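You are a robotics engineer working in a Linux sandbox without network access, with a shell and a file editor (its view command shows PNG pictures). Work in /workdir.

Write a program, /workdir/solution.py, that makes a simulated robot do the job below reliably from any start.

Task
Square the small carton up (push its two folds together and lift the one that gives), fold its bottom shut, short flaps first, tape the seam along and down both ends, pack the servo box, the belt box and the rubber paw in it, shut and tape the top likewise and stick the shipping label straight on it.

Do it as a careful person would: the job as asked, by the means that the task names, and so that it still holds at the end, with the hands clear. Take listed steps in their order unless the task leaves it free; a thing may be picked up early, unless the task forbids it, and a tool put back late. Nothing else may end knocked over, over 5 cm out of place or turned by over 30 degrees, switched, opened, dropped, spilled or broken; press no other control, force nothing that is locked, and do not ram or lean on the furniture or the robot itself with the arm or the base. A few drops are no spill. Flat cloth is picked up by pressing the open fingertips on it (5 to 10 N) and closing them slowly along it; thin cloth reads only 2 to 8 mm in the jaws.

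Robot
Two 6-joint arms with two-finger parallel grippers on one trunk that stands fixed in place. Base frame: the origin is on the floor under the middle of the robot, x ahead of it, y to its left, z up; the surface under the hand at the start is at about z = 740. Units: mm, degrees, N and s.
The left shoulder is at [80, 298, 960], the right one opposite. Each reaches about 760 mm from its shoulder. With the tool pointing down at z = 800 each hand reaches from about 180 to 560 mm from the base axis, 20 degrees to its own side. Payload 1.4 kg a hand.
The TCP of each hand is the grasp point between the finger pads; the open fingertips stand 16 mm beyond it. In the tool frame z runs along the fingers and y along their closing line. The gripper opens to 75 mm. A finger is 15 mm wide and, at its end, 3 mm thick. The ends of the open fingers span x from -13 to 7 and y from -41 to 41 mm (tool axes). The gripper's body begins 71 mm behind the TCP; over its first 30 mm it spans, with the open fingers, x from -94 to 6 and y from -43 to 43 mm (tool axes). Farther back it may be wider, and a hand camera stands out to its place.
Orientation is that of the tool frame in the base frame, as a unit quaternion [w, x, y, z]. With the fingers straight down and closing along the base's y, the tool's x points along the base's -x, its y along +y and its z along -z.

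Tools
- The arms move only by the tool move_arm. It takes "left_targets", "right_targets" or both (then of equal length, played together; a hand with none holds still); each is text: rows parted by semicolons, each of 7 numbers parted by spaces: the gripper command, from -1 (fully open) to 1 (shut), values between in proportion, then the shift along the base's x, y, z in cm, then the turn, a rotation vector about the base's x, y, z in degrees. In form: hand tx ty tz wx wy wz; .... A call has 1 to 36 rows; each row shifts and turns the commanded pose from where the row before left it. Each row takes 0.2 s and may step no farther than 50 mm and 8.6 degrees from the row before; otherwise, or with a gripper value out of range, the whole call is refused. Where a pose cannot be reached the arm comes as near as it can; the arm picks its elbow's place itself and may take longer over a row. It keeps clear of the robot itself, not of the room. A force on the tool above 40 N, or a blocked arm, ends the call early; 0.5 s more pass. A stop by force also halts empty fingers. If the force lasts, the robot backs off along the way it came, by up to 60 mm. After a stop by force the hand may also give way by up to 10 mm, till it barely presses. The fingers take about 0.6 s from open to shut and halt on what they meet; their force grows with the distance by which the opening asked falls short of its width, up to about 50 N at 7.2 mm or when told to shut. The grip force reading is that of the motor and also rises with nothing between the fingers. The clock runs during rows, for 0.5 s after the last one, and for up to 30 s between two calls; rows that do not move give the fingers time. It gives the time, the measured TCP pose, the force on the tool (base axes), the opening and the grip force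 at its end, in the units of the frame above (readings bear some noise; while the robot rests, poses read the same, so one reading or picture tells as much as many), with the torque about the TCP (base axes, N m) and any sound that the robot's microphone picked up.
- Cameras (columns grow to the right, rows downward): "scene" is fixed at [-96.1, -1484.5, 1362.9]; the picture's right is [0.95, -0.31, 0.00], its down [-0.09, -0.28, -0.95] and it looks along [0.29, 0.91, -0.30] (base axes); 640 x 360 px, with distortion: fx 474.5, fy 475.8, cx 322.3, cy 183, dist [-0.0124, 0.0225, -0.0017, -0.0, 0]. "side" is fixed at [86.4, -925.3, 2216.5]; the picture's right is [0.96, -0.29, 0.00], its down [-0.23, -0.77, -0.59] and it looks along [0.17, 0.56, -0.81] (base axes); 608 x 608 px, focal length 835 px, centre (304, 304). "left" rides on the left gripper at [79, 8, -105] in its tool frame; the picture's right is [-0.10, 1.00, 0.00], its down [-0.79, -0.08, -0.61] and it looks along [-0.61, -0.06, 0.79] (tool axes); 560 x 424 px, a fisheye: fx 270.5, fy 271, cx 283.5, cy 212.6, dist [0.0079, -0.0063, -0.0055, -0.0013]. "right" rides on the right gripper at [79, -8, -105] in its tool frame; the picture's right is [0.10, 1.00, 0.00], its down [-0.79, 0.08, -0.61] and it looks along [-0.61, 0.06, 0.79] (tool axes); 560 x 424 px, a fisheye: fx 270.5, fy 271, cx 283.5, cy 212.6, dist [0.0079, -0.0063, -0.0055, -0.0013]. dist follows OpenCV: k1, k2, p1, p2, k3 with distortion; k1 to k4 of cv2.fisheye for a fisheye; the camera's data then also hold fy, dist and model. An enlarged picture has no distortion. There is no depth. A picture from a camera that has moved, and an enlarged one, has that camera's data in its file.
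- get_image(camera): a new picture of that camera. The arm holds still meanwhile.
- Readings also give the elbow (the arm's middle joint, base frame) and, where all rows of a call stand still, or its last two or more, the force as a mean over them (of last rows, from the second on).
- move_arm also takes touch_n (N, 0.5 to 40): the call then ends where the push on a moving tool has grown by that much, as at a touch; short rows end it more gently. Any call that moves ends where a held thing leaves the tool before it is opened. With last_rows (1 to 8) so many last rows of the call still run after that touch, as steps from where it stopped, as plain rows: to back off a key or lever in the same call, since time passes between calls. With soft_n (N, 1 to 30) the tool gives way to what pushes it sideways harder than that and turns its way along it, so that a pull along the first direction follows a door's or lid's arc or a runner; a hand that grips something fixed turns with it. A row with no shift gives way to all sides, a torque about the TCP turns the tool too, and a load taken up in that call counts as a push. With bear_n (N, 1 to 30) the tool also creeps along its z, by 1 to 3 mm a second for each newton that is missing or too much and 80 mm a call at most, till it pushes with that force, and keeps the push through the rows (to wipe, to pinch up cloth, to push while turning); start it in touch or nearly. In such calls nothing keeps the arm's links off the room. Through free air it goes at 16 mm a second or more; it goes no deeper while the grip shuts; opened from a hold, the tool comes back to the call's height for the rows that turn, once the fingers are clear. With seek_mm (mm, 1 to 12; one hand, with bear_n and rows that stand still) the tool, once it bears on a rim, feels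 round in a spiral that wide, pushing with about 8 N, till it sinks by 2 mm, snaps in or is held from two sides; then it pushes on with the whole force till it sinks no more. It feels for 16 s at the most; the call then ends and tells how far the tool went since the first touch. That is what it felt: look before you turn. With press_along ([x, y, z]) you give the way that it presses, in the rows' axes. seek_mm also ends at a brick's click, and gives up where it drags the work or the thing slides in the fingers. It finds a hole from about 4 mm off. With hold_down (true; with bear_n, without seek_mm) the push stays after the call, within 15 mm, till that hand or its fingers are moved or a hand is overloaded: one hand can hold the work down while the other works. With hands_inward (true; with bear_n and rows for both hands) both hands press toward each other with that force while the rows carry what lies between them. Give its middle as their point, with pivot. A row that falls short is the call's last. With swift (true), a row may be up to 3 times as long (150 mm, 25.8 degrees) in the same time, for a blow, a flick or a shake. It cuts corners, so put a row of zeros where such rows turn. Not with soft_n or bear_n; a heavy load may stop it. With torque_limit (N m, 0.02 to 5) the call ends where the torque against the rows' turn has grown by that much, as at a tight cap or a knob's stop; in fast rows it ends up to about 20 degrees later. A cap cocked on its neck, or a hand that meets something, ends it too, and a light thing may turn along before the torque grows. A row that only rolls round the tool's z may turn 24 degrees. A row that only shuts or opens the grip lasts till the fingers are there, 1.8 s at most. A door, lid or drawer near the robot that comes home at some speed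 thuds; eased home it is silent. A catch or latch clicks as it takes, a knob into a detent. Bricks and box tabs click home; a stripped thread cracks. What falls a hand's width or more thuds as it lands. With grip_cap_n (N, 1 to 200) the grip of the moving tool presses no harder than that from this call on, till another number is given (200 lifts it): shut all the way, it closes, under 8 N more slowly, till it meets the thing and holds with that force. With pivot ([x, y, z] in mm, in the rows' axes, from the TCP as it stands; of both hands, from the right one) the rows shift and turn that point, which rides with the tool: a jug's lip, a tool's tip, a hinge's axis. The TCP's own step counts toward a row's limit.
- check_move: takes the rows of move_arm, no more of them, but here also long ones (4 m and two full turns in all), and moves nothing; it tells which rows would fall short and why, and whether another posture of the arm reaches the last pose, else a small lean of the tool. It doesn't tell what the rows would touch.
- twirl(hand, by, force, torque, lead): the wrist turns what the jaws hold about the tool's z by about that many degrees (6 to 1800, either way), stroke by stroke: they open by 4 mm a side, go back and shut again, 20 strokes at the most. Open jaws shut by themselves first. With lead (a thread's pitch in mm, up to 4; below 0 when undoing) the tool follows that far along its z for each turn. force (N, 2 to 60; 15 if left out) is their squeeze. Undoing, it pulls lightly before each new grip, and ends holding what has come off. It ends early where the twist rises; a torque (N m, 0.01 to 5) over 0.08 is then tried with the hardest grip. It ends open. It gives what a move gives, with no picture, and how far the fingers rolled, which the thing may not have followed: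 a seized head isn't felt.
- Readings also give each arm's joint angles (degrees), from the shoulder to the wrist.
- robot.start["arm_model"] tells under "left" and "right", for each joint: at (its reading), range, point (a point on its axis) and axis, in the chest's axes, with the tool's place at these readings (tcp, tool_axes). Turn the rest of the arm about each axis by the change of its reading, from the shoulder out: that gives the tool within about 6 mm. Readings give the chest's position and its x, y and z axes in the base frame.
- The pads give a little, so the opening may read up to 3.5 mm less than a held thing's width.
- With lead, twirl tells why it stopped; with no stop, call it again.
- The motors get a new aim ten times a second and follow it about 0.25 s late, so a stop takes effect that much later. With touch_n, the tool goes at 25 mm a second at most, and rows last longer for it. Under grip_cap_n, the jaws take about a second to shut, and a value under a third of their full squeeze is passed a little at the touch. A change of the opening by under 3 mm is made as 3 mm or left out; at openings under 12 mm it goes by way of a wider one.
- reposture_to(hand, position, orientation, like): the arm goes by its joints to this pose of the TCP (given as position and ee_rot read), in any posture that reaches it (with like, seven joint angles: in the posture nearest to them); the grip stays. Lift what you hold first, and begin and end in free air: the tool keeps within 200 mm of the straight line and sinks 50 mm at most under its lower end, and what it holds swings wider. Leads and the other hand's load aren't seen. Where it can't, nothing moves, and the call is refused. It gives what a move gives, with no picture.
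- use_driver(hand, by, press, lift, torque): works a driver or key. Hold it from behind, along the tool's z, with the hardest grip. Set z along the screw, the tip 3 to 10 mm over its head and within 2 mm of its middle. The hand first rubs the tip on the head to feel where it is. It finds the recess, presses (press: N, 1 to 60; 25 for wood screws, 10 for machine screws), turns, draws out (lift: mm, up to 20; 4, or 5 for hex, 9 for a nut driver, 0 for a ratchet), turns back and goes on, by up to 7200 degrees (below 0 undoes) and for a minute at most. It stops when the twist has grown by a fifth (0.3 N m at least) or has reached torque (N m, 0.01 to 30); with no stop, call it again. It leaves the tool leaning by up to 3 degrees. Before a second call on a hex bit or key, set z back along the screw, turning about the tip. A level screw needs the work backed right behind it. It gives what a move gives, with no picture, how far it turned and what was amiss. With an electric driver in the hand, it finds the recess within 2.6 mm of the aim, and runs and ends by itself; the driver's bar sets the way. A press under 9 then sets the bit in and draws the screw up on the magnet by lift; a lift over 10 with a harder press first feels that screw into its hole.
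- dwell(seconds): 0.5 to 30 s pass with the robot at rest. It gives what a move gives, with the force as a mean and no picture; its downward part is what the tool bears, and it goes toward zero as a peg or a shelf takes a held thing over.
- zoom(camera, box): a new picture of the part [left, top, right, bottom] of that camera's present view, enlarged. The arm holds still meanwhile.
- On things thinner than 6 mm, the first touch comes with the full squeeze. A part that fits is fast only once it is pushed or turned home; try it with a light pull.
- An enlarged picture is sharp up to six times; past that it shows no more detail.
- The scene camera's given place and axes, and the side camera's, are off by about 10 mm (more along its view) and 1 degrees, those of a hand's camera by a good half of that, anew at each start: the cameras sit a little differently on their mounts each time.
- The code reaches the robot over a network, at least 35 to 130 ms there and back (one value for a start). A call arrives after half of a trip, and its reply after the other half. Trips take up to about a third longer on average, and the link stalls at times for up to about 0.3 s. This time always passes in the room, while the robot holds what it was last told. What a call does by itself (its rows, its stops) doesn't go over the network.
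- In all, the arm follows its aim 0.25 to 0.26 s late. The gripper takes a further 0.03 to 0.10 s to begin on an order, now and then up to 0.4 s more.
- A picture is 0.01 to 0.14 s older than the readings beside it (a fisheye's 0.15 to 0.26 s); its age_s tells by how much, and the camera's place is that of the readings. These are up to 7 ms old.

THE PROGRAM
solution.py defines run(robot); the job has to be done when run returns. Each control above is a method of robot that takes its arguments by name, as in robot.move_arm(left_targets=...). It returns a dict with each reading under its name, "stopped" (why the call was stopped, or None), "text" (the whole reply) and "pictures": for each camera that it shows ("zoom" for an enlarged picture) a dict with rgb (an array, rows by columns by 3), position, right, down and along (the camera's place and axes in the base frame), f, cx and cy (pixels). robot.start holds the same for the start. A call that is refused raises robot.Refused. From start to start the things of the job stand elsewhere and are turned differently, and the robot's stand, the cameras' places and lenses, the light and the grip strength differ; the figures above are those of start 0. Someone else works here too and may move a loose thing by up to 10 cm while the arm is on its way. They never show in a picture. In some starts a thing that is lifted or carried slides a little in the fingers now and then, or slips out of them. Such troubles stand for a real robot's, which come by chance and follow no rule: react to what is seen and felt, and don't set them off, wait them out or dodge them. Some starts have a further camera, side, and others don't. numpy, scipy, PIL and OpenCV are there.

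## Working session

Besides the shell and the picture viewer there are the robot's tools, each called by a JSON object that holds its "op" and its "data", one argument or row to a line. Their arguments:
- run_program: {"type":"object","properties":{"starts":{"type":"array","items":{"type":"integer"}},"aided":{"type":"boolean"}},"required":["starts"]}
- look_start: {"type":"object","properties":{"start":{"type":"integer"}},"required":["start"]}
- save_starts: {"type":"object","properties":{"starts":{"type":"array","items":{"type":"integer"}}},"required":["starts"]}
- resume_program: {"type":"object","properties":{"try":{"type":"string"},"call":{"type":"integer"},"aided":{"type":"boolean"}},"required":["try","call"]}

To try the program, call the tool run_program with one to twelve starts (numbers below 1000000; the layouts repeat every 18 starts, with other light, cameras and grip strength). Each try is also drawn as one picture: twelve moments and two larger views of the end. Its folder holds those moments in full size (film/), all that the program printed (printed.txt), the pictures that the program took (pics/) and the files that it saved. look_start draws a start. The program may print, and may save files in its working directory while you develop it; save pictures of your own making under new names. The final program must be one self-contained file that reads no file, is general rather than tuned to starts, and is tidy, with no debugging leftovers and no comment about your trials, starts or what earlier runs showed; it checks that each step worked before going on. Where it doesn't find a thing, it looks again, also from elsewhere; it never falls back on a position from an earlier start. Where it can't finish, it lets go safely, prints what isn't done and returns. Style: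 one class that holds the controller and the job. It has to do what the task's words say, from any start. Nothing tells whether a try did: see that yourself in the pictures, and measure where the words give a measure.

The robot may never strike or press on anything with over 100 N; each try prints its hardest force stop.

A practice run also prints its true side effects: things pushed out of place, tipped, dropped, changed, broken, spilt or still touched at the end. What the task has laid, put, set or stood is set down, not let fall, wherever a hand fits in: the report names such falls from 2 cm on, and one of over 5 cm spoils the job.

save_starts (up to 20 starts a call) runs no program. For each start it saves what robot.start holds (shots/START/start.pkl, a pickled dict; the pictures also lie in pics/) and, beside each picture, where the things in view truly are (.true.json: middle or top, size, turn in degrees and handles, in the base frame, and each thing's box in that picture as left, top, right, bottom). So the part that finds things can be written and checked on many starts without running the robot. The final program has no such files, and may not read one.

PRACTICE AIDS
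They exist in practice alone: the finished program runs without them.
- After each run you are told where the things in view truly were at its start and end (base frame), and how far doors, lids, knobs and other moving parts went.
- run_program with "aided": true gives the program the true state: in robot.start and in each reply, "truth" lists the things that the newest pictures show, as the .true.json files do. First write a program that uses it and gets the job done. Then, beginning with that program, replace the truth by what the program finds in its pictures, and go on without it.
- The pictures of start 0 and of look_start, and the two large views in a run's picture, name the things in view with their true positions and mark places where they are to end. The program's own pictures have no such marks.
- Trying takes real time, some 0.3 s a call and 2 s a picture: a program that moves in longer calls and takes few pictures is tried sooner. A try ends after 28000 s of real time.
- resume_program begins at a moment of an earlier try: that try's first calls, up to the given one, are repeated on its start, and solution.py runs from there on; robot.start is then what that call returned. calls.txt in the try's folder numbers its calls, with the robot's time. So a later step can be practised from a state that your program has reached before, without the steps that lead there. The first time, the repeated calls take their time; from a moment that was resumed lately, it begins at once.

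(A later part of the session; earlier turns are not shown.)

View /workdir/v/e.png

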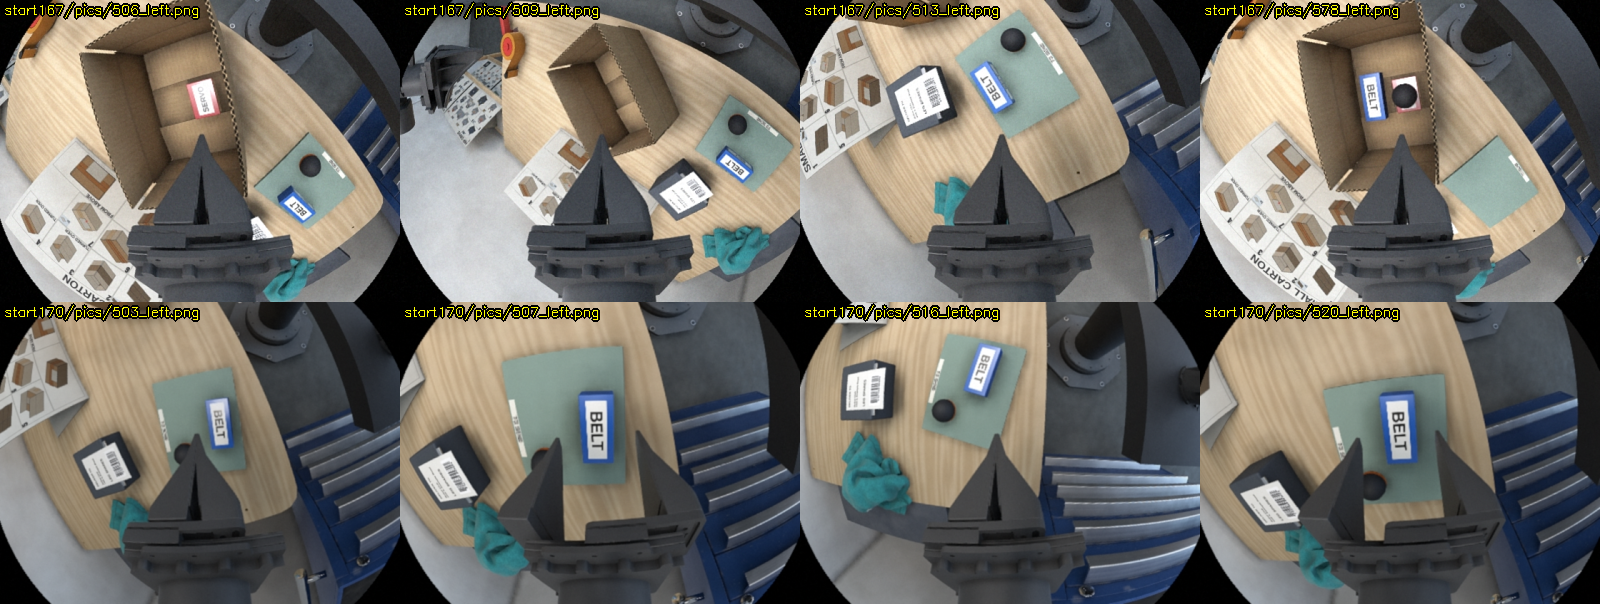

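{"op": "run_program", "data": {
  "starts": [178,179,180,181,182,183,184,185,186,187,188,189]
}}

```text
start 178: the program ran to its end; ended at 1778 s after 837 calls; force stops 1, the hardest at 40 N; side effects: none; picture: runs/111_start178/film.png
truly, at the start (base frame, mm): servo box middle [294.0, 316.0, 764.0], turned 7.0 degrees; small carton inside top [391.0, 26.0, 818.0], turned -89.0 degrees; belt box middle [340.0, 402.0, 761.0], turned 2.0 degrees; rubber paw middle [397.0, 326.0, 764.0], turned -176.0 degrees; shipping label middle [507.0, 309.0, 815.0], turned -87.0 degrees; small carton front bottom flap middle [347.0, 25.0, 742.0], turned to 0.0 degrees (shut 90.0, open 0.0); small carton left bottom flap middle [350.0, 60.0, 748.0], turned to 0.0 degrees (shut 90.0, open 0.0); small carton back bottom flap middle [350.0, -125.0, 751.0], turned to 0.0 degrees (shut 90.0, open 0.0); order board middle [343.0, 358.0, 744.0], turned 4.0 degrees; small carton right bottom flap middle [355.0, -160.0, 744.0], turned to -0.0 degrees (shut 90.0, open 0.0); small carton left wall middle [432.0, 62.0, 748.0], turned to 2.0 degrees (shut 90.0, open 0.0); small carton back wall middle [437.0, -123.0, 751.0], turned to 178.0 degrees (shut 90.0, open 0.0); small carton right wall middle [438.0, -158.0, 744.0], turned to 2.0 degrees (shut 90.0, open 0.0); small carton front top flap middle [519.0, 29.0, 742.0], turned to 0.0 degrees (shut 90.0, open 0.0); small carton left top flap middle [514.0, 64.0, 748.0], turned to 0.0 degrees (shut 90.0, open 0.0); small carton back top flap middle [523.0, -121.0, 751.0], turned to 0.0 degrees (shut 90.0, open 0.0)
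truly, at the end (base frame, mm): small carton middle [473.0, -22.0, 790.0], turned -40.0 degrees; servo box middle [410.0, -101.0, 759.0], turned 141.0 degrees; small carton inside top [423.0, -81.0, 748.0], turned -40.0 degrees; belt box middle [448.0, -52.0, 760.0], turned 140.0 degrees; shipping label middle [413.0, -108.0, 840.0], turned -130.0 degrees; small carton front top flap middle [448.0, -51.0, 838.0], turned to 90.5 degrees (shut 90.0, open 0.0); small carton left top flap middle [370.0, -34.0, 828.0], turned to 98.8 degrees (shut 90.0, open 0.0); small carton back top flap middle [403.0, -115.0, 838.0], turned to 90.3 degrees (shut 90.0, open 0.0); small carton left wall middle [340.0, -11.0, 790.0], turned to 87.4 degrees (shut 90.0, open 0.0); small carton right top flap middle [481.0, -132.0, 829.0], turned to 97.4 degrees (shut 90.0, open 0.0); small carton back wall middle [379.0, -144.0, 790.0], turned to 92.6 degrees (shut 90.0, open 0.0); red tape gun middle [411.0, -387.0, 769.0], turned 3.0 degrees; small carton left bottom flap middle [370.0, -34.0, 745.0], turned to 89.7 degrees (shut 90.0, open 0.0); small carton front bottom flap middle [448.0, -51.0, 742.0], turned to 90.0 degrees (shut 90.0, open 0.0); small carton right wall middle [511.0, -155.0, 790.0], turned to 87.4 degrees (shut 90.0, open 0.0); small carton back bottom flap middle [403.0, -115.0, 742.0], turned to 90.0 degrees (shut 90.0, open 0.0)
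truly, parts that move: small carton front bottom flap turns from 90 (shut) to 0 (open) degrees: 0 at the start, -20.6 to 90.6 on the way, 90 at the end; small carton left bottom flap turns from 90 (shut) to 0 (open) degrees: 0 at the start, 0 to 170 on the way, 89.7 at the end; small carton back bottom flap turns from 90 (shut) to 0 (open) degrees: 0 at the start, -14.3 to 90.6 on the way, 90 at the end; small carton right bottom flap turns from 90 (shut) to 0 (open) degrees: -0 at the start, -2.9 to 170 on the way, 89.7 at the end; small carton left wall turns from 90 (shut) to 0 (open) degrees: 2 at the start, 2 to 135 on the way, 87.4 at the end; small carton back wall turns from 90 (shut) to 0 (open) degrees: 178 at the start, 45 to 178 on the way, 92.6 at the end; small carton right wall turns from 90 (shut) to 0 (open) degrees: 2 at the start, 2 to 135.1 on the way, 87.4 at the end; small carton front top flap turns from 90 (shut) to 0 (open) degrees: 0 at the start, -16.8 to 90.5 on the way, 90.5 at the end
Trouble: a move ended early: stopped in row 2 (left hand): the arm was blocked (hand on something outside); the commanded pose is now the measured one.
Trouble: a move ended early: stopped in row 1 (right hand): the force on the tool passed its limit at 40 N (the readings are from after the stop); the commanded pose is now the measured one.
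The carton is packed, taped and labelled.

start 179: the program ran to its end; ended at 1684 s after 833 calls; force stops 0; side effects: none; picture: runs/111_start179/film.png
truly, at the start (base frame, mm): servo box middle [446.0, 312.0, 764.0], turned 87.0 degrees; small carton inside top [456.0, 43.0, 818.0], turned -106.0 degrees; belt box middle [369.0, 371.0, 761.0], turned 82.0 degrees; rubber paw middle [454.0, 415.0, 764.0], turned -96.0 degrees; shipping label middle [601.0, 333.0, 815.0], turned -114.0 degrees; small carton back bottom flap middle [372.0, -88.0, 751.0], turned to 0.0 degrees (shut 90.0, open 0.0); small carton right bottom flap middle [366.0, -123.0, 744.0], turned to -0.0 degrees (shut 90.0, open 0.0); small carton front bottom flap middle [413.0, 56.0, 742.0], turned to 0.0 degrees (shut 90.0, open 0.0); small carton left bottom flap middle [427.0, 88.0, 748.0], turned to 0.0 degrees (shut 90.0, open 0.0); small carton back wall middle [455.0, -112.0, 751.0], turned to 178.0 degrees (shut 90.0, open 0.0); order board middle [413.0, 367.0, 744.0], turned 84.0 degrees; small carton right wall middle [445.0, -146.0, 744.0], turned to 2.0 degrees (shut 90.0, open 0.0); small carton left wall middle [506.0, 65.0, 748.0], turned to 2.0 degrees (shut 90.0, open 0.0); small carton back top flap middle [538.0, -136.0, 751.0], turned to 0.0 degrees (shut 90.0, open 0.0); small carton right top flap middle [524.0, -169.0, 744.0], turned to -0.0 degrees (shut 90.0, open 0.0); small carton front top flap middle [579.0, 8.0, 742.0], turned to 0.0 degrees (shut 90.0, open 0.0)
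truly, at the end (base frame, mm): small carton middle [487.0, -6.0, 790.0], turned -44.0 degrees; servo box middle [417.0, -85.0, 759.0], turned 137.0 degrees; small carton inside top [433.0, -61.0, 748.0], turned -44.0 degrees; rubber paw middle [416.0, -84.0, 792.0], turned -55.0 degrees; shipping label middle [416.0, -84.0, 840.0], turned -134.0 degrees; small carton front top flap middle [460.0, -34.0, 838.0], turned to 90.5 degrees (shut 90.0, open 0.0); small carton left top flap middle [384.0, -10.0, 828.0], turned to 99.0 degrees (shut 90.0, open 0.0); small carton back top flap middle [411.0, -93.0, 838.0], turned to 90.3 degrees (shut 90.0, open 0.0); small carton right top flap middle [488.0, -116.0, 828.0], turned to 99.5 degrees (shut 90.0, open 0.0); small carton left wall middle [356.0, 15.0, 790.0], turned to 87.4 degrees (shut 90.0, open 0.0); small carton back wall middle [384.0, -121.0, 790.0], turned to 92.6 degrees (shut 90.0, open 0.0); red tape gun middle [484.0, -357.0, 769.0], turned 9.0 degrees; small carton left bottom flap middle [384.0, -11.0, 745.0], turned to 89.7 degrees (shut 90.0, open 0.0); small carton right wall middle [516.0, -142.0, 790.0], turned to 87.4 degrees (shut 90.0, open 0.0); small carton front bottom flap middle [460.0, -34.0, 742.0], turned to 90.0 degrees (shut 90.0, open 0.0); small carton back bottom flap middle [411.0, -93.0, 742.0], turned to 90.0 degrees (shut 90.0, open 0.0)
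truly, parts that move: small carton back bottom flap turns from 90 (shut) to 0 (open) degrees: 0 at the start, -14.7 to 90.5 on the way, 90 at the end; small carton right bottom flap turns from 90 (shut) to 0 (open) degrees: -0 at the start, -2.9 to 168.4 on the way, 89.7 at the end; small carton front bottom flap turns from 90 (shut) to 0 (open) degrees: 0 at the start, -20.7 to 90.6 on the way, 90 at the end; small carton left bottom flap turns from 90 (shut) to 0 (open) degrees: 0 at the start, 0 to 170.1 on the way, 89.7 at the end; small carton back wall turns from 90 (shut) to 0 (open) degrees: 178 at the start, 45 to 178 on the way, 92.6 at the end; small carton right wall turns from 90 (shut) to 0 (open) degrees: 2 at the start, 2 to 135 on the way, 87.4 at the end; small carton left wall turns from 90 (shut) to 0 (open) degrees: 2 at the start, 2 to 135 on the way, 87.4 at the end; small carton back top flap turns from 90 (shut) to 0 (open) degrees: 0 at the start, -20.5 to 90.6 on the way, 90.3 at the end
The carton is packed, taped and labelled.

start 180: the program ran to its end; ended at 1687 s after 795 calls; force stops 0; side effects: none; picture: runs/111_start180/film.png
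truly, at the start (base frame, mm): small carton middle [419.0, -71.0, 742.0], turned -84.0 degrees; servo box middle [389.0, 237.0, 764.0], turned 114.0 degrees; small carton inside top [378.0, -75.0, 818.0], turned -84.0 degrees; belt box middle [294.0, 255.0, 761.0], turned 109.0 degrees; rubber paw middle [349.0, 333.0, 764.0], turned -69.0 degrees; shipping label middle [541.0, 209.0, 815.0], turned -98.0 degrees; small carton left bottom flap middle [334.0, -44.0, 748.0], turned to 0.0 degrees (shut 90.0, open 0.0); small carton front bottom flap middle [333.0, -80.0, 742.0], turned to 0.0 degrees (shut 90.0, open 0.0); small carton left wall middle [416.0, -36.0, 748.0], turned to 2.0 degrees (shut 90.0, open 0.0); order board middle [335.0, 271.0, 744.0], turned 111.0 degrees; small carton back bottom flap middle [348.0, -229.0, 751.0], turned to 0.0 degrees (shut 90.0, open 0.0); small carton left top flap middle [498.0, -28.0, 748.0], turned to 0.0 degrees (shut 90.0, open 0.0); small carton front top flap middle [505.0, -63.0, 742.0], turned to 0.0 degrees (shut 90.0, open 0.0); small carton back wall middle [434.0, -220.0, 751.0], turned to 178.0 degrees (shut 90.0, open 0.0); label feeder middle [567.0, 205.0, 777.0], turned -98.0 degrees; small carton back top flap middle [520.0, -212.0, 751.0], turned to 0.0 degrees (shut 90.0, open 0.0)
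truly, at the end (base frame, mm): small carton middle [477.0, -22.0, 790.0], turned -46.0 degrees; servo box middle [407.0, -97.0, 759.0], turned -44.0 degrees; small carton inside top [422.0, -75.0, 748.0], turned -46.0 degrees; belt box middle [449.0, -52.0, 760.0], turned -48.0 degrees; rubber paw middle [413.0, -92.0, 792.0], turned -22.0 degrees; shipping label middle [405.0, -96.0, 840.0], turned -135.0 degrees; small carton front top flap middle [450.0, -48.0, 838.0], turned to 90.0 degrees (shut 90.0, open 0.0); small carton left top flap middle [374.0, -23.0, 828.0], turned to 99.0 degrees (shut 90.0, open 0.0); small carton back top flap middle [398.0, -106.0, 838.0], turned to 90.2 degrees (shut 90.0, open 0.0); small carton left wall middle [347.0, 4.0, 790.0], turned to 87.4 degrees (shut 90.0, open 0.0); small carton right top flap middle [474.0, -132.0, 830.0], turned to 96.0 degrees (shut 90.0, open 0.0); small carton back wall middle [371.0, -133.0, 790.0], turned to 92.6 degrees (shut 90.0, open 0.0); red tape gun middle [397.0, -503.0, 769.0], turned 7.0 degrees; small carton left bottom flap middle [374.0, -23.0, 745.0], turned to 89.7 degrees (shut 90.0, open 0.0); small carton front bottom flap middle [450.0, -48.0, 742.0], turned to 90.0 degrees (shut 90.0, open 0.0); small carton right wall middle [501.0, -158.0, 790.0], turned to 87.4 degrees (shut 90.0, open 0.0)
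truly, parts that move: small carton left bottom flap turns from 90 (shut) to 0 (open) degrees: 0 at the start, 0 to 169.5 on the way, 89.7 at the end; small carton front bottom flap turns from 90 (shut) to 0 (open) degrees: 0 at the start, -20.5 to 90.6 on the way, 90 at the end; small carton left wall turns from 90 (shut) to 0 (open) degrees: 2 at the start, 2 to 135 on the way, 87.4 at the end; small carton back bottom flap turns from 90 (shut) to 0 (open) degrees: 0 at the start, -14.3 to 90.5 on the way, 90 at the end; small carton left top flap turns from 90 (shut) to 0 (open) degrees: 0 at the start, 0 to 169.3 on the way, 99 at the end; small carton front top flap turns from 90 (shut) to 0 (open) degrees: 0 at the start, -17.9 to 90.5 on the way, 90 at the end; small carton back wall turns from 90 (shut) to 0 (open) degrees: 178 at the start, 45 to 178 on the way, 92.6 at the end; small carton back top flap turns from 90 (shut) to 0 (open) degrees: 0 at the start, -18.4 to 90.5 on the way, 90.2 at the end
The carton is packed, taped and labelled.

start 181: the program ran to its end; ended at 1731 s after 831 calls; force stops 0; side effects: none; picture: runs/111_start181/film.png
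truly, at the start (base frame, mm): small carton middle [496.0, -90.0, 742.0], turned -97.0 degrees; servo box middle [398.0, 124.0, 764.0], turned 80.0 degrees; small carton inside top [454.0, -85.0, 818.0], turned -97.0 degrees; belt box middle [330.0, 193.0, 761.0], turned 75.0 degrees; rubber paw middle [419.0, 226.0, 764.0], turned -103.0 degrees; shipping label middle [556.0, 227.0, 815.0], turned -91.0 degrees; order board middle [373.0, 183.0, 744.0], turned 77.0 degrees; small carton left bottom flap middle [418.0, -45.0, 748.0], turned to 0.0 degrees (shut 90.0, open 0.0); small carton front bottom flap middle [410.0, -79.0, 742.0], turned to 0.0 degrees (shut 90.0, open 0.0); label feeder middle [582.0, 227.0, 777.0], turned -91.0 degrees; small carton back bottom flap middle [391.0, -228.0, 751.0], turned to 0.0 degrees (shut 90.0, open 0.0); small carton left wall middle [500.0, -55.0, 748.0], turned to 2.0 degrees (shut 90.0, open 0.0); small carton right bottom flap middle [391.0, -263.0, 744.0], turned to -0.0 degrees (shut 90.0, open 0.0); small carton back wall middle [477.0, -239.0, 751.0], turned to 178.0 degrees (shut 90.0, open 0.0); small carton right wall middle [473.0, -274.0, 744.0], turned to 2.0 degrees (shut 90.0, open 0.0); small carton left top flap middle [582.0, -66.0, 748.0], turned to 0.0 degrees (shut 90.0, open 0.0)
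truly, at the end (base frame, mm): small carton middle [501.0, -47.0, 790.0], turned -47.0 degrees; servo box middle [427.0, -116.0, 759.0], turned 135.0 degrees; small carton inside top [445.0, -99.0, 748.0], turned -47.0 degrees; belt box middle [476.0, -78.0, 760.0], turned -48.0 degrees; rubber paw middle [427.0, -113.0, 792.0], turned -35.0 degrees; shipping label middle [427.0, -120.0, 840.0], turned -135.0 degrees; small carton left top flap middle [397.0, -47.0, 828.0], turned to 98.9 degrees (shut 90.0, open 0.0); small carton front top flap middle [473.0, -73.0, 838.0], turned to 90.5 degrees (shut 90.0, open 0.0); small carton back top flap middle [421.0, -130.0, 838.0], turned to 90.3 degrees (shut 90.0, open 0.0); small carton left wall middle [370.0, -20.0, 790.0], turned to 87.4 degrees (shut 90.0, open 0.0); small carton right top flap middle [496.0, -157.0, 829.0], turned to 97.2 degrees (shut 90.0, open 0.0); small carton back wall middle [393.0, -157.0, 790.0], turned to 92.6 degrees (shut 90.0, open 0.0); small carton left bottom flap middle [398.0, -47.0, 745.0], turned to 89.7 degrees (shut 90.0, open 0.0); red tape gun middle [477.0, -436.0, 769.0], turned 5.0 degrees; small carton front bottom flap middle [473.0, -73.0, 742.0], turned to 90.0 degrees (shut 90.0, open 0.0); small carton back bottom flap middle [421.0, -130.0, 742.0], turned to 90.0 degrees (shut 90.0, open 0.0)
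truly, parts that move: small carton left bottom flap turns from 90 (shut) to 0 (open) degrees: 0 at the start, 0 to 169.7 on the way, 89.7 at the end; small carton front bottom flap turns from 90 (shut) to 0 (open) degrees: 0 at the start, -20.7 to 90.6 on the way, 90 at the end; small carton back bottom flap turns from 90 (shut) to 0 (open) degrees: 0 at the start, -14.2 to 90.5 on the way, 90 at the end; small carton left wall turns from 90 (shut) to 0 (open) degrees: 2 at the start, 2 to 135 on the way, 87.4 at the end; small carton right bottom flap turns from 90 (shut) to 0 (open) degrees: -0 at the start, -1.9 to 166.1 on the way, 89.7 at the end; small carton back wall turns from 90 (shut) to 0 (open) degrees: 178 at the start, 45 to 178 on the way, 92.6 at the end; small carton right wall turns from 90 (shut) to 0 (open) degrees: 2 at the start, 2 to 135 on the way, 87.4 at the end; small carton left top flap turns from 90 (shut) to 0 (open) degrees: 0 at the start, 0 to 169.2 on the way, 98.9 at the end
Trouble: the rubber paw is not in the jaws.
The carton is packed, taped and labelled.

start 182: the program ran to its end; ended at 1852 s after 839 calls; force stops 0; side effects: none; picture: runs/111_start182/film.png
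truly, at the start (base frame, mm): small carton middle [511.0, -93.0, 742.0], turned -179.0 degrees; servo box middle [440.0, 171.0, 764.0], turned 150.0 degrees; small carton inside top [510.0, -51.0, 818.0], turned -179.0 degrees; belt box middle [352.0, 130.0, 761.0], turned 145.0 degrees; rubber paw middle [352.0, 226.0, 764.0], turned -33.0 degrees; shipping label middle [552.0, 205.0, 815.0], turned -90.0 degrees; small carton back wall middle [361.0, -97.0, 751.0], turned to 178.0 degrees (shut 90.0, open 0.0); small carton back bottom flap middle [359.0, -10.0, 751.0], turned to 0.0 degrees (shut 90.0, open 0.0); small carton back top flap middle [363.0, -183.0, 751.0], turned to 0.0 degrees (shut 90.0, open 0.0); small carton right top flap middle [328.0, -180.0, 744.0], turned to -0.0 degrees (shut 90.0, open 0.0); order board middle [376.0, 167.0, 744.0], turned 147.0 degrees; small carton front bottom flap middle [509.0, -7.0, 742.0], turned to 0.0 degrees (shut 90.0, open 0.0); small carton front top flap middle [513.0, -179.0, 742.0], turned to 0.0 degrees (shut 90.0, open 0.0); small carton left wall middle [546.0, -92.0, 748.0], turned to 2.0 degrees (shut 90.0, open 0.0); small carton left bottom flap middle [544.0, -10.0, 748.0], turned to 0.0 degrees (shut 90.0, open 0.0); small carton left top flap middle [548.0, -175.0, 748.0], turned to 0.0 degrees (shut 90.0, open 0.0)
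truly, at the end (base frame, mm): small carton middle [486.0, -69.0, 790.0], turned -45.0 degrees; servo box middle [417.0, -146.0, 759.0], turned -44.0 degrees; small carton inside top [431.0, -123.0, 748.0], turned -45.0 degrees; belt box middle [469.0, -101.0, 759.0], turned -46.0 degrees; rubber paw middle [414.0, -146.0, 792.0], turned 26.0 degrees; shipping label middle [417.0, -142.0, 840.0], turned -134.0 degrees; small carton front top flap middle [459.0, -96.0, 838.0], turned to 90.3 degrees (shut 90.0, open 0.0); small carton left top flap middle [383.0, -72.0, 828.0], turned to 99.3 degrees (shut 90.0, open 0.0); small carton back top flap middle [408.0, -155.0, 838.0], turned to 90.3 degrees (shut 90.0, open 0.0); small carton left wall middle [355.0, -46.0, 790.0], turned to 87.4 degrees (shut 90.0, open 0.0); small carton right top flap middle [484.0, -179.0, 828.0], turned to 98.7 degrees (shut 90.0, open 0.0); small carton back wall middle [381.0, -182.0, 790.0], turned to 92.6 degrees (shut 90.0, open 0.0); red tape gun middle [462.0, -455.0, 769.0], turned -1.0 degrees; small carton left bottom flap middle [383.0, -72.0, 749.0], turned to 95.8 degrees (shut 90.0, open 0.0); small carton front bottom flap middle [459.0, -96.0, 742.0], turned to 90.0 degrees (shut 90.0, open 0.0); small carton right wall middle [512.0, -205.0, 790.0], turned to 87.4 degrees (shut 90.0, open 0.0)
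truly, parts that move: small carton back wall turns from 90 (shut) to 0 (open) degrees: 178 at the start, 45 to 178 on the way, 92.6 at the end; small carton back bottom flap turns from 90 (shut) to 0 (open) degrees: 0 at the start, -13.8 to 90.6 on the way, 90 at the end; small carton back top flap turns from 90 (shut) to 0 (open) degrees: 0 at the start, -18.9 to 90.6 on the way, 90.3 at the end; small carton right top flap turns from 90 (shut) to 0 (open) degrees: -0 at the start, -1.5 to 168.5 on the way, 98.7 at the end; small carton front bottom flap turns from 90 (shut) to 0 (open) degrees: 0 at the start, -19.7 to 90.6 on the way, 90 at the end; small carton front top flap turns from 90 (shut) to 0 (open) degrees: 0 at the start, -16.1 to 90.5 on the way, 90.3 at the end; small carton left wall turns from 90 (shut) to 0 (open) degrees: 2 at the start, 2 to 135 on the way, 87.4 at the end; small carton left bottom flap turns from 90 (shut) to 0 (open) degrees: 0 at the start, 0 to 170 on the way, 95.8 at the end
The carton is packed, taped and labelled.

start 183: the program ran to its end; ended at 1820 s after 849 calls; force stops 0; side effects: none; picture: runs/111_start183/film.png
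truly, at the start (base frame, mm): small carton middle [519.0, -22.0, 742.0], turned -100.0 degrees; servo box middle [503.0, 239.0, 764.0], turned 174.0 degrees; small carton inside top [477.0, -15.0, 818.0], turned -100.0 degrees; belt box middle [438.0, 167.0, 761.0], turned 169.0 degrees; rubber paw middle [400.0, 254.0, 764.0], turned -9.0 degrees; shipping label middle [602.0, 255.0, 815.0], turned -90.0 degrees; small carton back bottom flap middle [407.0, -155.0, 751.0], turned to 0.0 degrees (shut 90.0, open 0.0); order board middle [445.0, 210.0, 744.0], turned 171.0 degrees; small carton right bottom flap middle [405.0, -190.0, 744.0], turned to -0.0 degrees (shut 90.0, open 0.0); small carton front bottom flap middle [434.0, -7.0, 742.0], turned to 0.0 degrees (shut 90.0, open 0.0); small carton left bottom flap middle [444.0, 27.0, 748.0], turned to 0.0 degrees (shut 90.0, open 0.0); small carton back wall middle [492.0, -170.0, 751.0], turned to 178.0 degrees (shut 90.0, open 0.0); small carton right wall middle [486.0, -205.0, 744.0], turned to 2.0 degrees (shut 90.0, open 0.0); small carton left wall middle [525.0, 12.0, 748.0], turned to 2.0 degrees (shut 90.0, open 0.0); small carton back top flap middle [577.0, -185.0, 751.0], turned to 0.0 degrees (shut 90.0, open 0.0); small carton right top flap middle [567.0, -219.0, 744.0], turned to -0.0 degrees (shut 90.0, open 0.0)
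truly, at the end (base frame, mm): small carton middle [488.0, -11.0, 790.0], turned -46.0 degrees; servo box middle [416.0, -93.0, 761.0], turned -44.0 degrees; small carton inside top [433.0, -64.0, 748.0], turned -46.0 degrees; belt box middle [457.0, -42.0, 760.0], turned -46.0 degrees; rubber paw middle [419.0, -87.0, 794.0], turned -132.0 degrees; shipping label middle [414.0, -83.0, 840.0], turned -135.0 degrees; small carton front top flap middle [461.0, -37.0, 838.0], turned to 90.2 degrees (shut 90.0, open 0.0); small carton left top flap middle [385.0, -12.0, 828.0], turned to 98.9 degrees (shut 90.0, open 0.0); small carton back top flap middle [410.0, -96.0, 838.0], turned to 90.2 degrees (shut 90.0, open 0.0); small carton right top flap middle [486.0, -121.0, 829.0], turned to 97.5 degrees (shut 90.0, open 0.0); small carton left wall middle [357.0, 13.0, 790.0], turned to 87.4 degrees (shut 90.0, open 0.0); small carton back wall middle [383.0, -123.0, 790.0], turned to 92.6 degrees (shut 90.0, open 0.0); small carton left bottom flap middle [385.0, -13.0, 745.0], turned to 89.7 degrees (shut 90.0, open 0.0); red tape gun middle [511.0, -447.0, 769.0], turned 6.0 degrees; small carton front bottom flap middle [461.0, -37.0, 742.0], turned to 90.0 degrees (shut 90.0, open 0.0); small carton right wall middle [514.0, -147.0, 790.0], turned to 87.4 degrees (shut 90.0, open 0.0)
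truly, parts that move: small carton back bottom flap turns from 90 (shut) to 0 (open) degrees: 0 at the start, -13.8 to 90.5 on the way, 90 at the end; small carton right bottom flap turns from 90 (shut) to 0 (open) degrees: -0 at the start, -2.2 to 167.4 on the way, 89.7 at the end; small carton front bottom flap turns from 90 (shut) to 0 (open) degrees: 0 at the start, -19.8 to 90.6 on the way, 90 at the end; small carton left bottom flap turns from 90 (shut) to 0 (open) degrees: 0 at the start, 0 to 168.8 on the way, 89.7 at the end; small carton back wall turns from 90 (shut) to 0 (open) degrees: 178 at the start, 45 to 178 on the way, 92.6 at the end; small carton right wall turns from 90 (shut) to 0 (open) degrees: 2 at the start, 2 to 135.1 on the way, 87.4 at the end; small carton left wall turns from 90 (shut) to 0 (open) degrees: 2 at the start, 2 to 135.1 on the way, 87.4 at the end; small carton back top flap turns from 90 (shut) to 0 (open) degrees: 0 at the start, -18.9 to 90.6 on the way, 90.2 at the end
Trouble: a move ended early: the left hand has lost what it held.
The carton is packed, taped and labelled.

start 184: the program ran to its end; ended at 1953 s after 948 calls; force stops 0; side effects: none; picture: runs/111_start184/film.png
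truly, at the start (base frame, mm): small carton middle [509.0, 43.0, 742.0], turned -93.0 degrees; servo box middle [435.0, 254.0, 764.0], turned 94.0 degrees; small carton inside top [467.0, 45.0, 818.0], turned -93.0 degrees; belt box middle [352.0, 304.0, 761.0], turned 89.0 degrees; rubber paw middle [431.0, 357.0, 764.0], turned -89.0 degrees; shipping label middle [585.0, 303.0, 815.0], turned -91.0 degrees; small carton front bottom flap middle [423.0, 48.0, 742.0], turned to 0.0 degrees (shut 90.0, open 0.0); small carton back bottom flap middle [415.0, -102.0, 751.0], turned to 0.0 degrees (shut 90.0, open 0.0); small carton left bottom flap middle [429.0, 83.0, 748.0], turned to 0.0 degrees (shut 90.0, open 0.0); order board middle [396.0, 305.0, 744.0], turned 91.0 degrees; small carton back wall middle [502.0, -106.0, 751.0], turned to 178.0 degrees (shut 90.0, open 0.0); small carton left wall middle [511.0, 78.0, 748.0], turned to 2.0 degrees (shut 90.0, open 0.0); small carton left top flap middle [593.0, 74.0, 748.0], turned to 0.0 degrees (shut 90.0, open 0.0); small carton front top flap middle [595.0, 39.0, 742.0], turned to 0.0 degrees (shut 90.0, open 0.0); small carton back top flap middle [588.0, -111.0, 751.0], turned to 0.0 degrees (shut 90.0, open 0.0); label feeder middle [611.0, 302.0, 777.0], turned -91.0 degrees
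truly, at the end (base frame, mm): small carton middle [485.0, 10.0, 790.0], turned -43.0 degrees; servo box middle [418.0, -64.0, 759.0], turned -40.0 degrees; small carton inside top [432.0, -46.0, 748.0], turned -43.0 degrees; belt box middle [463.0, -19.0, 760.0], turned -43.0 degrees; rubber paw middle [421.0, -59.0, 792.0], turned -74.0 degrees; shipping label middle [419.0, -67.0, 840.0], turned -132.0 degrees; small carton front top flap middle [459.0, -18.0, 838.0], turned to 90.4 degrees (shut 90.0, open 0.0); small carton back top flap middle [411.0, -78.0, 838.0], turned to 90.3 degrees (shut 90.0, open 0.0); small carton left top flap middle [382.0, 4.0, 828.0], turned to 98.8 degrees (shut 90.0, open 0.0); small carton right top flap middle [488.0, -100.0, 829.0], turned to 97.9 degrees (shut 90.0, open 0.0); small carton left wall middle [353.0, 28.0, 790.0], turned to 87.5 degrees (shut 90.0, open 0.0); small carton back wall middle [385.0, -106.0, 790.0], turned to 92.6 degrees (shut 90.0, open 0.0); red tape gun middle [539.0, -360.0, 769.0], turned 11.0 degrees; small carton right wall middle [516.0, -124.0, 790.0], turned to 87.5 degrees (shut 90.0, open 0.0); small carton left bottom flap middle [382.0, 4.0, 745.0], turned to 89.7 degrees (shut 90.0, open 0.0); small carton front bottom flap middle [459.0, -18.0, 742.0], turned to 90.0 degrees (shut 90.0, open 0.0)
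truly, parts that move: small carton front bottom flap turns from 90 (shut) to 0 (open) degrees: 0 at the start, -20.2 to 90.6 on the way, 90 at the end; small carton back bottom flap turns from 90 (shut) to 0 (open) degrees: 0 at the start, -15 to 90.6 on the way, 90 at the end; small carton left bottom flap turns from 90 (shut) to 0 (open) degrees: 0 at the start, 0 to 169.5 on the way, 89.7 at the end; small carton back wall turns from 90 (shut) to 0 (open) degrees: 178 at the start, 45 to 178 on the way, 92.6 at the end; small carton left wall turns from 90 (shut) to 0 (open) degrees: 2 at the start, 2 to 135 on the way, 87.5 at the end; small carton left top flap turns from 90 (shut) to 0 (open) degrees: 0 at the start, 0 to 169.2 on the way, 98.8 at the end; small carton front top flap turns from 90 (shut) to 0 (open) degrees: 0 at the start, -16.5 to 90.5 on the way, 90.4 at the end; small carton back top flap turns from 90 (shut) to 0 (open) degrees: 0 at the start, -19.9 to 90.6 on the way, 90.3 at the end
The carton is packed, taped and labelled.

start 185: the program ran to its end; ended at 1766 s after 822 calls; force stops 0; side effects: none; picture: runs/111_start185/film.png
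truly, at the start (base frame, mm): small carton middle [440.0, -31.0, 742.0], turned -99.0 degrees; servo box middle [340.0, 317.0, 764.0], turned -87.0 degrees; small carton inside top [399.0, -24.0, 818.0], turned -99.0 degrees; belt box middle [422.0, 265.0, 761.0], turned -92.0 degrees; rubber paw middle [342.0, 213.0, 764.0], turned 90.0 degrees; shipping label middle [536.0, 204.0, 815.0], turned -105.0 degrees; order board middle [378.0, 265.0, 744.0], turned -90.0 degrees; small carton back bottom flap middle [330.0, -165.0, 751.0], turned to 0.0 degrees (shut 90.0, open 0.0); small carton front bottom flap middle [355.0, -17.0, 742.0], turned to 0.0 degrees (shut 90.0, open 0.0); small carton left bottom flap middle [365.0, 17.0, 748.0], turned to 0.0 degrees (shut 90.0, open 0.0); small carton right bottom flap middle [328.0, -200.0, 744.0], turned to -0.0 degrees (shut 90.0, open 0.0); small carton back wall middle [416.0, -179.0, 751.0], turned to 178.0 degrees (shut 90.0, open 0.0); small carton left wall middle [446.0, 4.0, 748.0], turned to 2.0 degrees (shut 90.0, open 0.0); small carton right wall middle [410.0, -214.0, 744.0], turned to 2.0 degrees (shut 90.0, open 0.0); label feeder middle [561.0, 198.0, 777.0], turned -105.0 degrees; small carton back top flap middle [501.0, -193.0, 751.0], turned to 0.0 degrees (shut 90.0, open 0.0)
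truly, at the end (base frame, mm): small carton middle [491.0, -3.0, 790.0], turned -44.0 degrees; servo box middle [420.0, -80.0, 759.0], turned -42.0 degrees; small carton inside top [437.0, -58.0, 748.0], turned -44.0 degrees; shipping label middle [424.0, -76.0, 840.0], turned -133.0 degrees; small carton front top flap middle [464.0, -30.0, 838.0], turned to 90.3 degrees (shut 90.0, open 0.0); small carton left top flap middle [387.0, -7.0, 828.0], turned to 100.0 degrees (shut 90.0, open 0.0); small carton back top flap middle [415.0, -90.0, 838.0], turned to 90.4 degrees (shut 90.0, open 0.0); small carton right top flap middle [492.0, -113.0, 827.0], turned to 100.7 degrees (shut 90.0, open 0.0); small carton left wall middle [359.0, 18.0, 790.0], turned to 87.4 degrees (shut 90.0, open 0.0); small carton back wall middle [389.0, -117.0, 790.0], turned to 92.6 degrees (shut 90.0, open 0.0); red tape gun middle [462.0, -420.0, 769.0], turned -12.0 degrees; small carton left bottom flap middle [388.0, -8.0, 745.0], turned to 89.7 degrees (shut 90.0, open 0.0); small carton right wall middle [520.0, -138.0, 790.0], turned to 87.4 degrees (shut 90.0, open 0.0); small carton front bottom flap middle [464.0, -30.0, 742.0], turned to 90.0 degrees (shut 90.0, open 0.0); small carton back bottom flap middle [415.0, -90.0, 742.0], turned to 90.0 degrees (shut 90.0, open 0.0); small carton right bottom flap middle [492.0, -113.0, 745.0], turned to 89.7 degrees (shut 90.0, open 0.0)
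truly, parts that move: small carton back bottom flap turns from 90 (shut) to 0 (open) degrees: 0 at the start, -14.6 to 90.6 on the way, 90 at the end; small carton front bottom flap turns from 90 (shut) to 0 (open) degrees: 0 at the start, -20.1 to 90.6 on the way, 90 at the end; small carton left bottom flap turns from 90 (shut) to 0 (open) degrees: 0 at the start, 0 to 168.9 on the way, 89.7 at the end; small carton right bottom flap turns from 90 (shut) to 0 (open) degrees: -0 at the start, -3.1 to 170.4 on the way, 89.7 at the end; small carton back wall turns from 90 (shut) to 0 (open) degrees: 178 at the start, 45 to 178 on the way, 92.6 at the end; small carton left wall turns from 90 (shut) to 0 (open) degrees: 2 at the start, 2 to 135 on the way, 87.4 at the end; small carton right wall turns from 90 (shut) to 0 (open) degrees: 2 at the start, 2 to 135 on the way, 87.4 at the end; small carton back top flap turns from 90 (shut) to 0 (open) degrees: 0 at the start, -21 to 90.7 on the way, 90.4 at the end
The carton is packed, taped and labelled.

start 186: the program ran to its end; ended at 1805 s after 818 calls; force stops 0; side effects: none; picture: runs/111_start186/film.png
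truly, at the start (base frame, mm): small carton middle [481.0, -59.0, 742.0], turned -98.0 degrees; servo box middle [397.0, 209.0, 764.0], turned 69.0 degrees; small carton inside top [439.0, -53.0, 818.0], turned -98.0 degrees; belt box middle [343.0, 290.0, 761.0], turned 64.0 degrees; rubber paw middle [437.0, 305.0, 764.0], turned -114.0 degrees; shipping label middle [577.0, 178.0, 815.0], turned -95.0 degrees; small carton front bottom flap middle [396.0, -47.0, 742.0], turned to 0.0 degrees (shut 90.0, open 0.0); small carton left bottom flap middle [404.0, -13.0, 748.0], turned to 0.0 degrees (shut 90.0, open 0.0); small carton back bottom flap middle [375.0, -196.0, 751.0], turned to 0.0 degrees (shut 90.0, open 0.0); small carton right bottom flap middle [374.0, -231.0, 744.0], turned to -0.0 degrees (shut 90.0, open 0.0); small carton left wall middle [486.0, -24.0, 748.0], turned to 2.0 degrees (shut 90.0, open 0.0); order board middle [383.0, 272.0, 744.0], turned 66.0 degrees; small carton back wall middle [461.0, -207.0, 751.0], turned to 178.0 degrees (shut 90.0, open 0.0); small carton right wall middle [456.0, -242.0, 744.0], turned to 2.0 degrees (shut 90.0, open 0.0); small carton left top flap middle [567.0, -35.0, 748.0], turned to 0.0 degrees (shut 90.0, open 0.0); small carton front top flap middle [567.0, -70.0, 742.0], turned to 0.0 degrees (shut 90.0, open 0.0)
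truly, at the end (base frame, mm): small carton middle [482.0, -21.0, 790.0], turned -48.0 degrees; servo box middle [411.0, -96.0, 759.0], turned -44.0 degrees; small carton inside top [425.0, -73.0, 748.0], turned -48.0 degrees; belt box middle [454.0, -51.0, 760.0], turned 133.0 degrees; rubber paw middle [418.0, -88.0, 792.0], turned 111.0 degrees; shipping label middle [409.0, -97.0, 840.0], turned -137.0 degrees; small carton front top flap middle [454.0, -47.0, 838.0], turned to 90.5 degrees (shut 90.0, open 0.0); small carton left top flap middle [379.0, -20.0, 828.0], turned to 99.2 degrees (shut 90.0, open 0.0); small carton back top flap middle [401.0, -104.0, 838.0], turned to 90.3 degrees (shut 90.0, open 0.0); small carton left wall middle [352.0, 7.0, 790.0], turned to 87.4 degrees (shut 90.0, open 0.0); small carton right top flap middle [476.0, -131.0, 828.0], turned to 98.8 degrees (shut 90.0, open 0.0); small carton back wall middle [373.0, -130.0, 790.0], turned to 92.6 degrees (shut 90.0, open 0.0); red tape gun middle [436.0, -451.0, 769.0], turned -6.0 degrees; small carton left bottom flap middle [379.0, -20.0, 745.0], turned to 89.7 degrees (shut 90.0, open 0.0); small carton front bottom flap middle [454.0, -47.0, 742.0], turned to 90.0 degrees (shut 90.0, open 0.0); small carton right wall middle [503.0, -158.0, 790.0], turned to 87.4 degrees (shut 90.0, open 0.0)
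truly, parts that move: small carton front bottom flap turns from 90 (shut) to 0 (open) degrees: 0 at the start, -20.3 to 90.6 on the way, 90 at the end; small carton left bottom flap turns from 90 (shut) to 0 (open) degrees: 0 at the start, 0 to 169.7 on the way, 89.7 at the end; small carton back bottom flap turns from 90 (shut) to 0 (open) degrees: 0 at the start, -12.9 to 90.6 on the way, 90 at the end; small carton right bottom flap turns from 90 (shut) to 0 (open) degrees: -0 at the start, -1.9 to 170.3 on the way, 89.7 at the end; small carton left wall turns from 90 (shut) to 0 (open) degrees: 2 at the start, 2 to 135 on the way, 87.4 at the end; small carton back wall turns from 90 (shut) to 0 (open) degrees: 178 at the start, 45 to 178 on the way, 92.6 at the end; small carton right wall turns from 90 (shut) to 0 (open) degrees: 2 at the start, 2 to 135 on the way, 87.4 at the end; small carton left top flap turns from 90 (shut) to 0 (open) degrees: 0 at the start, 0 to 169.8 on the way, 99.2 at the end
The carton is packed, taped and labelled.

start 187: the program ran to its end; ended at 1696 s after 805 calls; force stops 0; side effects: none; picture: runs/111_start187/film.png
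truly, at the start (base frame, mm): small carton middle [489.0, -31.0, 742.0], turned -83.0 degrees; servo box middle [396.0, 315.0, 764.0], turned -91.0 degrees; small carton inside top [447.0, -37.0, 818.0], turned -83.0 degrees; belt box middle [475.0, 258.0, 761.0], turned -96.0 degrees; rubber paw middle [391.0, 211.0, 764.0], turned 86.0 degrees; shipping label middle [657.0, 262.0, 815.0], turned -120.0 degrees; order board middle [431.0, 261.0, 744.0], turned -94.0 degrees; small carton left bottom flap middle [403.0, -7.0, 748.0], turned to 0.0 degrees (shut 90.0, open 0.0); small carton front bottom flap middle [404.0, -42.0, 742.0], turned to 0.0 degrees (shut 90.0, open 0.0); small carton back bottom flap middle [423.0, -191.0, 751.0], turned to 0.0 degrees (shut 90.0, open 0.0); small carton left wall middle [485.0, 4.0, 748.0], turned to 2.0 degrees (shut 90.0, open 0.0); small carton right bottom flap middle [431.0, -225.0, 744.0], turned to -0.0 degrees (shut 90.0, open 0.0); small carton back wall middle [508.0, -180.0, 751.0], turned to 178.0 degrees (shut 90.0, open 0.0); small carton right wall middle [513.0, -215.0, 744.0], turned to 2.0 degrees (shut 90.0, open 0.0); small carton left top flap middle [566.0, 14.0, 748.0], turned to 0.0 degrees (shut 90.0, open 0.0); small carton front top flap middle [575.0, -20.0, 742.0], turned to 0.0 degrees (shut 90.0, open 0.0)
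truly, at the end (base frame, mm): small carton middle [492.0, -24.0, 790.0], turned -48.0 degrees; servo box middle [417.0, -98.0, 759.0], turned 134.0 degrees; small carton inside top [435.0, -76.0, 748.0], turned -48.0 degrees; belt box middle [463.0, -56.0, 760.0], turned -48.0 degrees; rubber paw middle [418.0, -96.0, 792.0], turned -46.0 degrees; shipping label middle [418.0, -95.0, 840.0], turned -137.0 degrees; small carton front top flap middle [463.0, -50.0, 838.0], turned to 90.2 degrees (shut 90.0, open 0.0); small carton left top flap middle [388.0, -22.0, 828.0], turned to 98.7 degrees (shut 90.0, open 0.0); small carton back top flap middle [411.0, -106.0, 838.0], turned to 90.3 degrees (shut 90.0, open 0.0); small carton left wall middle [361.0, 4.0, 790.0], turned to 87.4 degrees (shut 90.0, open 0.0); small carton right top flap middle [486.0, -134.0, 829.0], turned to 97.1 degrees (shut 90.0, open 0.0); small carton back wall middle [383.0, -132.0, 790.0], turned to 92.6 degrees (shut 90.0, open 0.0); small carton left bottom flap middle [388.0, -23.0, 745.0], turned to 89.7 degrees (shut 90.0, open 0.0); red tape gun middle [518.0, -405.0, 769.0], turned -23.0 degrees; small carton front bottom flap middle [463.0, -50.0, 742.0], turned to 90.0 degrees (shut 90.0, open 0.0); small carton back bottom flap middle [411.0, -106.0, 742.0], turned to 90.0 degrees (shut 90.0, open 0.0)
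truly, parts that move: small carton left bottom flap turns from 90 (shut) to 0 (open) degrees: 0 at the start, 0 to 169 on the way, 89.7 at the end; small carton front bottom flap turns from 90 (shut) to 0 (open) degrees: 0 at the start, -19.9 to 90.6 on the way, 90 at the end; small carton back bottom flap turns from 90 (shut) to 0 (open) degrees: 0 at the start, -13.5 to 90.5 on the way, 90 at the end; small carton left wall turns from 90 (shut) to 0 (open) degrees: 2 at the start, 2 to 135 on the way, 87.4 at the end; small carton right bottom flap turns from 90 (shut) to 0 (open) degrees: -0 at the start, -1.8 to 167.9 on the way, 89.7 at the end; small carton back wall turns from 90 (shut) to 0 (open) degrees: 178 at the start, 45 to 178 on the way, 92.6 at the end; small carton right wall turns from 90 (shut) to 0 (open) degrees: 2 at the start, 2 to 135 on the way, 87.4 at the end; small carton left top flap turns from 90 (shut) to 0 (open) degrees: 0 at the start, 0 to 169.2 on the way, 98.7 at the end
The carton is packed, taped and labelled.

start 188: the program ran to its end; ended at 1696 s after 818 calls; force stops 0; side effects: none; picture: runs/111_start188/film.png
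truly, at the start (base frame, mm): small carton middle [513.0, -4.0, 742.0], turned -103.0 degrees; servo box middle [461.0, 274.0, 764.0], turned 78.0 degrees; small carton inside top [472.0, 6.0, 818.0], turned -103.0 degrees; belt box middle [395.0, 345.0, 761.0], turned 73.0 degrees; rubber paw middle [486.0, 375.0, 764.0], turned -105.0 degrees; shipping label middle [642.0, 326.0, 815.0], turned -92.0 degrees; order board middle [438.0, 334.0, 744.0], turned 75.0 degrees; small carton front bottom flap middle [429.0, 16.0, 742.0], turned to 0.0 degrees (shut 90.0, open 0.0); small carton left bottom flap middle [441.0, 49.0, 748.0], turned to 0.0 degrees (shut 90.0, open 0.0); small carton back bottom flap middle [395.0, -130.0, 751.0], turned to 0.0 degrees (shut 90.0, open 0.0); small carton right bottom flap middle [390.0, -165.0, 744.0], turned to -0.0 degrees (shut 90.0, open 0.0); small carton left wall middle [521.0, 31.0, 748.0], turned to 2.0 degrees (shut 90.0, open 0.0); small carton back wall middle [479.0, -150.0, 751.0], turned to 178.0 degrees (shut 90.0, open 0.0); small carton right wall middle [471.0, -184.0, 744.0], turned to 2.0 degrees (shut 90.0, open 0.0); small carton left top flap middle [601.0, 12.0, 748.0], turned to 0.0 degrees (shut 90.0, open 0.0); small carton front top flap middle [597.0, -23.0, 742.0], turned to 0.0 degrees (shut 90.0, open 0.0)
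truly, at the end (base frame, mm): small carton middle [489.0, -17.0, 790.0], turned -45.0 degrees; servo box middle [416.0, -94.0, 759.0], turned -42.0 degrees; small carton inside top [435.0, -71.0, 748.0], turned -45.0 degrees; belt box middle [457.0, -49.0, 760.0], turned 134.0 degrees; rubber paw middle [416.0, -90.0, 792.0], turned 119.0 degrees; shipping label middle [418.0, -91.0, 840.0], turned -135.0 degrees; small carton front top flap middle [462.0, -44.0, 838.0], turned to 90.5 degrees (shut 90.0, open 0.0); small carton left top flap middle [386.0, -20.0, 828.0], turned to 99.7 degrees (shut 90.0, open 0.0); small carton back top flap middle [412.0, -103.0, 838.0], turned to 90.3 degrees (shut 90.0, open 0.0); small carton left wall middle [358.0, 6.0, 790.0], turned to 87.4 degrees (shut 90.0, open 0.0); small carton right top flap middle [488.0, -128.0, 828.0], turned to 99.5 degrees (shut 90.0, open 0.0); small carton back wall middle [384.0, -130.0, 790.0], turned to 92.6 degrees (shut 90.0, open 0.0); red tape gun middle [483.0, -394.0, 769.0], turned -18.0 degrees; small carton left bottom flap middle [386.0, -20.0, 745.0], turned to 89.7 degrees (shut 90.0, open 0.0); small carton front bottom flap middle [462.0, -44.0, 742.0], turned to 90.0 degrees (shut 90.0, open 0.0); small carton right wall middle [515.0, -153.0, 790.0], turned to 87.4 degrees (shut 90.0, open 0.0)
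truly, parts that move: small carton front bottom flap turns from 90 (shut) to 0 (open) degrees: 0 at the start, -20.7 to 90.5 on the way, 90 at the end; small carton left bottom flap turns from 90 (shut) to 0 (open) degrees: 0 at the start, 0 to 168.5 on the way, 89.7 at the end; small carton back bottom flap turns from 90 (shut) to 0 (open) degrees: 0 at the start, -12.7 to 90.5 on the way, 90 at the end; small carton right bottom flap turns from 90 (shut) to 0 (open) degrees: -0 at the start, -2.2 to 170.5 on the way, 89.7 at the end; small carton left wall turns from 90 (shut) to 0 (open) degrees: 2 at the start, 2 to 135 on the way, 87.4 at the end; small carton back wall turns from 90 (shut) to 0 (open) degrees: 178 at the start, 45 to 178 on the way, 92.6 at the end; small carton right wall turns from 90 (shut) to 0 (open) degrees: 2 at the start, 2 to 135 on the way, 87.4 at the end; small carton left top flap turns from 90 (shut) to 0 (open) degrees: 0 at the start, 0 to 168.3 on the way, 99.7 at the end
The carton is packed, taped and labelled.

start 189: the program ran to its end; ended at 1812 s after 856 calls; force stops 0; side effects: none; picture: runs/111_start189/film.png
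truly, at the start (base frame, mm): servo box middle [386.0, 305.0, 764.0], turned -6.0 degrees; small carton inside top [450.0, 31.0, 818.0], turned -93.0 degrees; belt box middle [450.0, 378.0, 761.0], turned -11.0 degrees; rubber paw middle [489.0, 290.0, 764.0], turned 171.0 degrees; shipping label middle [634.0, 329.0, 815.0], turned -93.0 degrees; small carton back bottom flap middle [399.0, -117.0, 751.0], turned to 0.0 degrees (shut 90.0, open 0.0); small carton front bottom flap middle [406.0, 33.0, 742.0], turned to 0.0 degrees (shut 90.0, open 0.0); order board middle [443.0, 334.0, 744.0], turned -9.0 degrees; small carton left bottom flap middle [411.0, 67.0, 748.0], turned to 0.0 degrees (shut 90.0, open 0.0); small carton right bottom flap middle [401.0, -152.0, 744.0], turned to -0.0 degrees (shut 90.0, open 0.0); small carton back wall middle [485.0, -121.0, 751.0], turned to 178.0 degrees (shut 90.0, open 0.0); small carton left wall middle [493.0, 64.0, 748.0], turned to 2.0 degrees (shut 90.0, open 0.0); small carton right wall middle [484.0, -156.0, 744.0], turned to 2.0 degrees (shut 90.0, open 0.0); small carton back top flap middle [571.0, -125.0, 751.0], turned to 0.0 degrees (shut 90.0, open 0.0); small carton front top flap middle [578.0, 25.0, 742.0], turned to 0.0 degrees (shut 90.0, open 0.0); small carton left top flap middle [576.0, 60.0, 748.0], turned to 0.0 degrees (shut 90.0, open 0.0)
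truly, at the end (base frame, mm): small carton middle [492.0, -4.0, 790.0], turned -45.0 degrees; servo box middle [421.0, -79.0, 759.0], turned 136.0 degrees; small carton inside top [438.0, -58.0, 748.0], turned -45.0 degrees; belt box middle [468.0, -38.0, 760.0], turned 135.0 degrees; rubber paw middle [425.0, -76.0, 792.0], turned -48.0 degrees; shipping label middle [425.0, -84.0, 840.0], turned -135.0 degrees; small carton front top flap middle [465.0, -31.0, 838.0], turned to 90.5 degrees (shut 90.0, open 0.0); small carton left top flap middle [388.0, -7.0, 828.0], turned to 99.2 degrees (shut 90.0, open 0.0); small carton back top flap middle [415.0, -90.0, 838.0], turned to 90.3 degrees (shut 90.0, open 0.0); small carton right top flap middle [491.0, -114.0, 828.0], turned to 98.6 degrees (shut 90.0, open 0.0); small carton left wall middle [361.0, 18.0, 790.0], turned to 87.4 degrees (shut 90.0, open 0.0); small carton back wall middle [388.0, -117.0, 790.0], turned to 92.6 degrees (shut 90.0, open 0.0); red tape gun middle [534.0, -399.0, 769.0], turned -12.0 degrees; small carton left bottom flap middle [389.0, -8.0, 745.0], turned to 89.7 degrees (shut 90.0, open 0.0); small carton front bottom flap middle [465.0, -31.0, 742.0], turned to 90.0 degrees (shut 90.0, open 0.0); small carton right wall middle [519.0, -140.0, 790.0], turned to 87.4 degrees (shut 90.0, open 0.0)
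truly, parts that move: small carton back bottom flap turns from 90 (shut) to 0 (open) degrees: 0 at the start, -13.8 to 90.5 on the way, 90 at the end; small carton front bottom flap turns from 90 (shut) to 0 (open) degrees: 0 at the start, -20.2 to 90.6 on the way, 90 at the end; small carton left bottom flap turns from 90 (shut) to 0 (open) degrees: 0 at the start, 0 to 169.5 on the way, 89.7 at the end; small carton right bottom flap turns from 90 (shut) to 0 (open) degrees: -0 at the start, -3.1 to 166.3 on the way, 89.7 at the end; small carton back wall turns from 90 (shut) to 0 (open) degrees: 178 at the start, 45 to 178 on the way, 92.6 at the end; small carton left wall turns from 90 (shut) to 0 (open) degrees: 2 at the start, 2 to 135 on the way, 87.4 at the end; small carton right wall turns from 90 (shut) to 0 (open) degrees: 2 at the start, 2 to 135 on the way, 87.4 at the end; small carton back top flap turns from 90 (shut) to 0 (open) degrees: 0 at the start, -20.7 to 90.6 on the way, 90.3 at the end
Trouble: the tape gun has slid in the jaws.
The carton is packed, taped and labelled.
```

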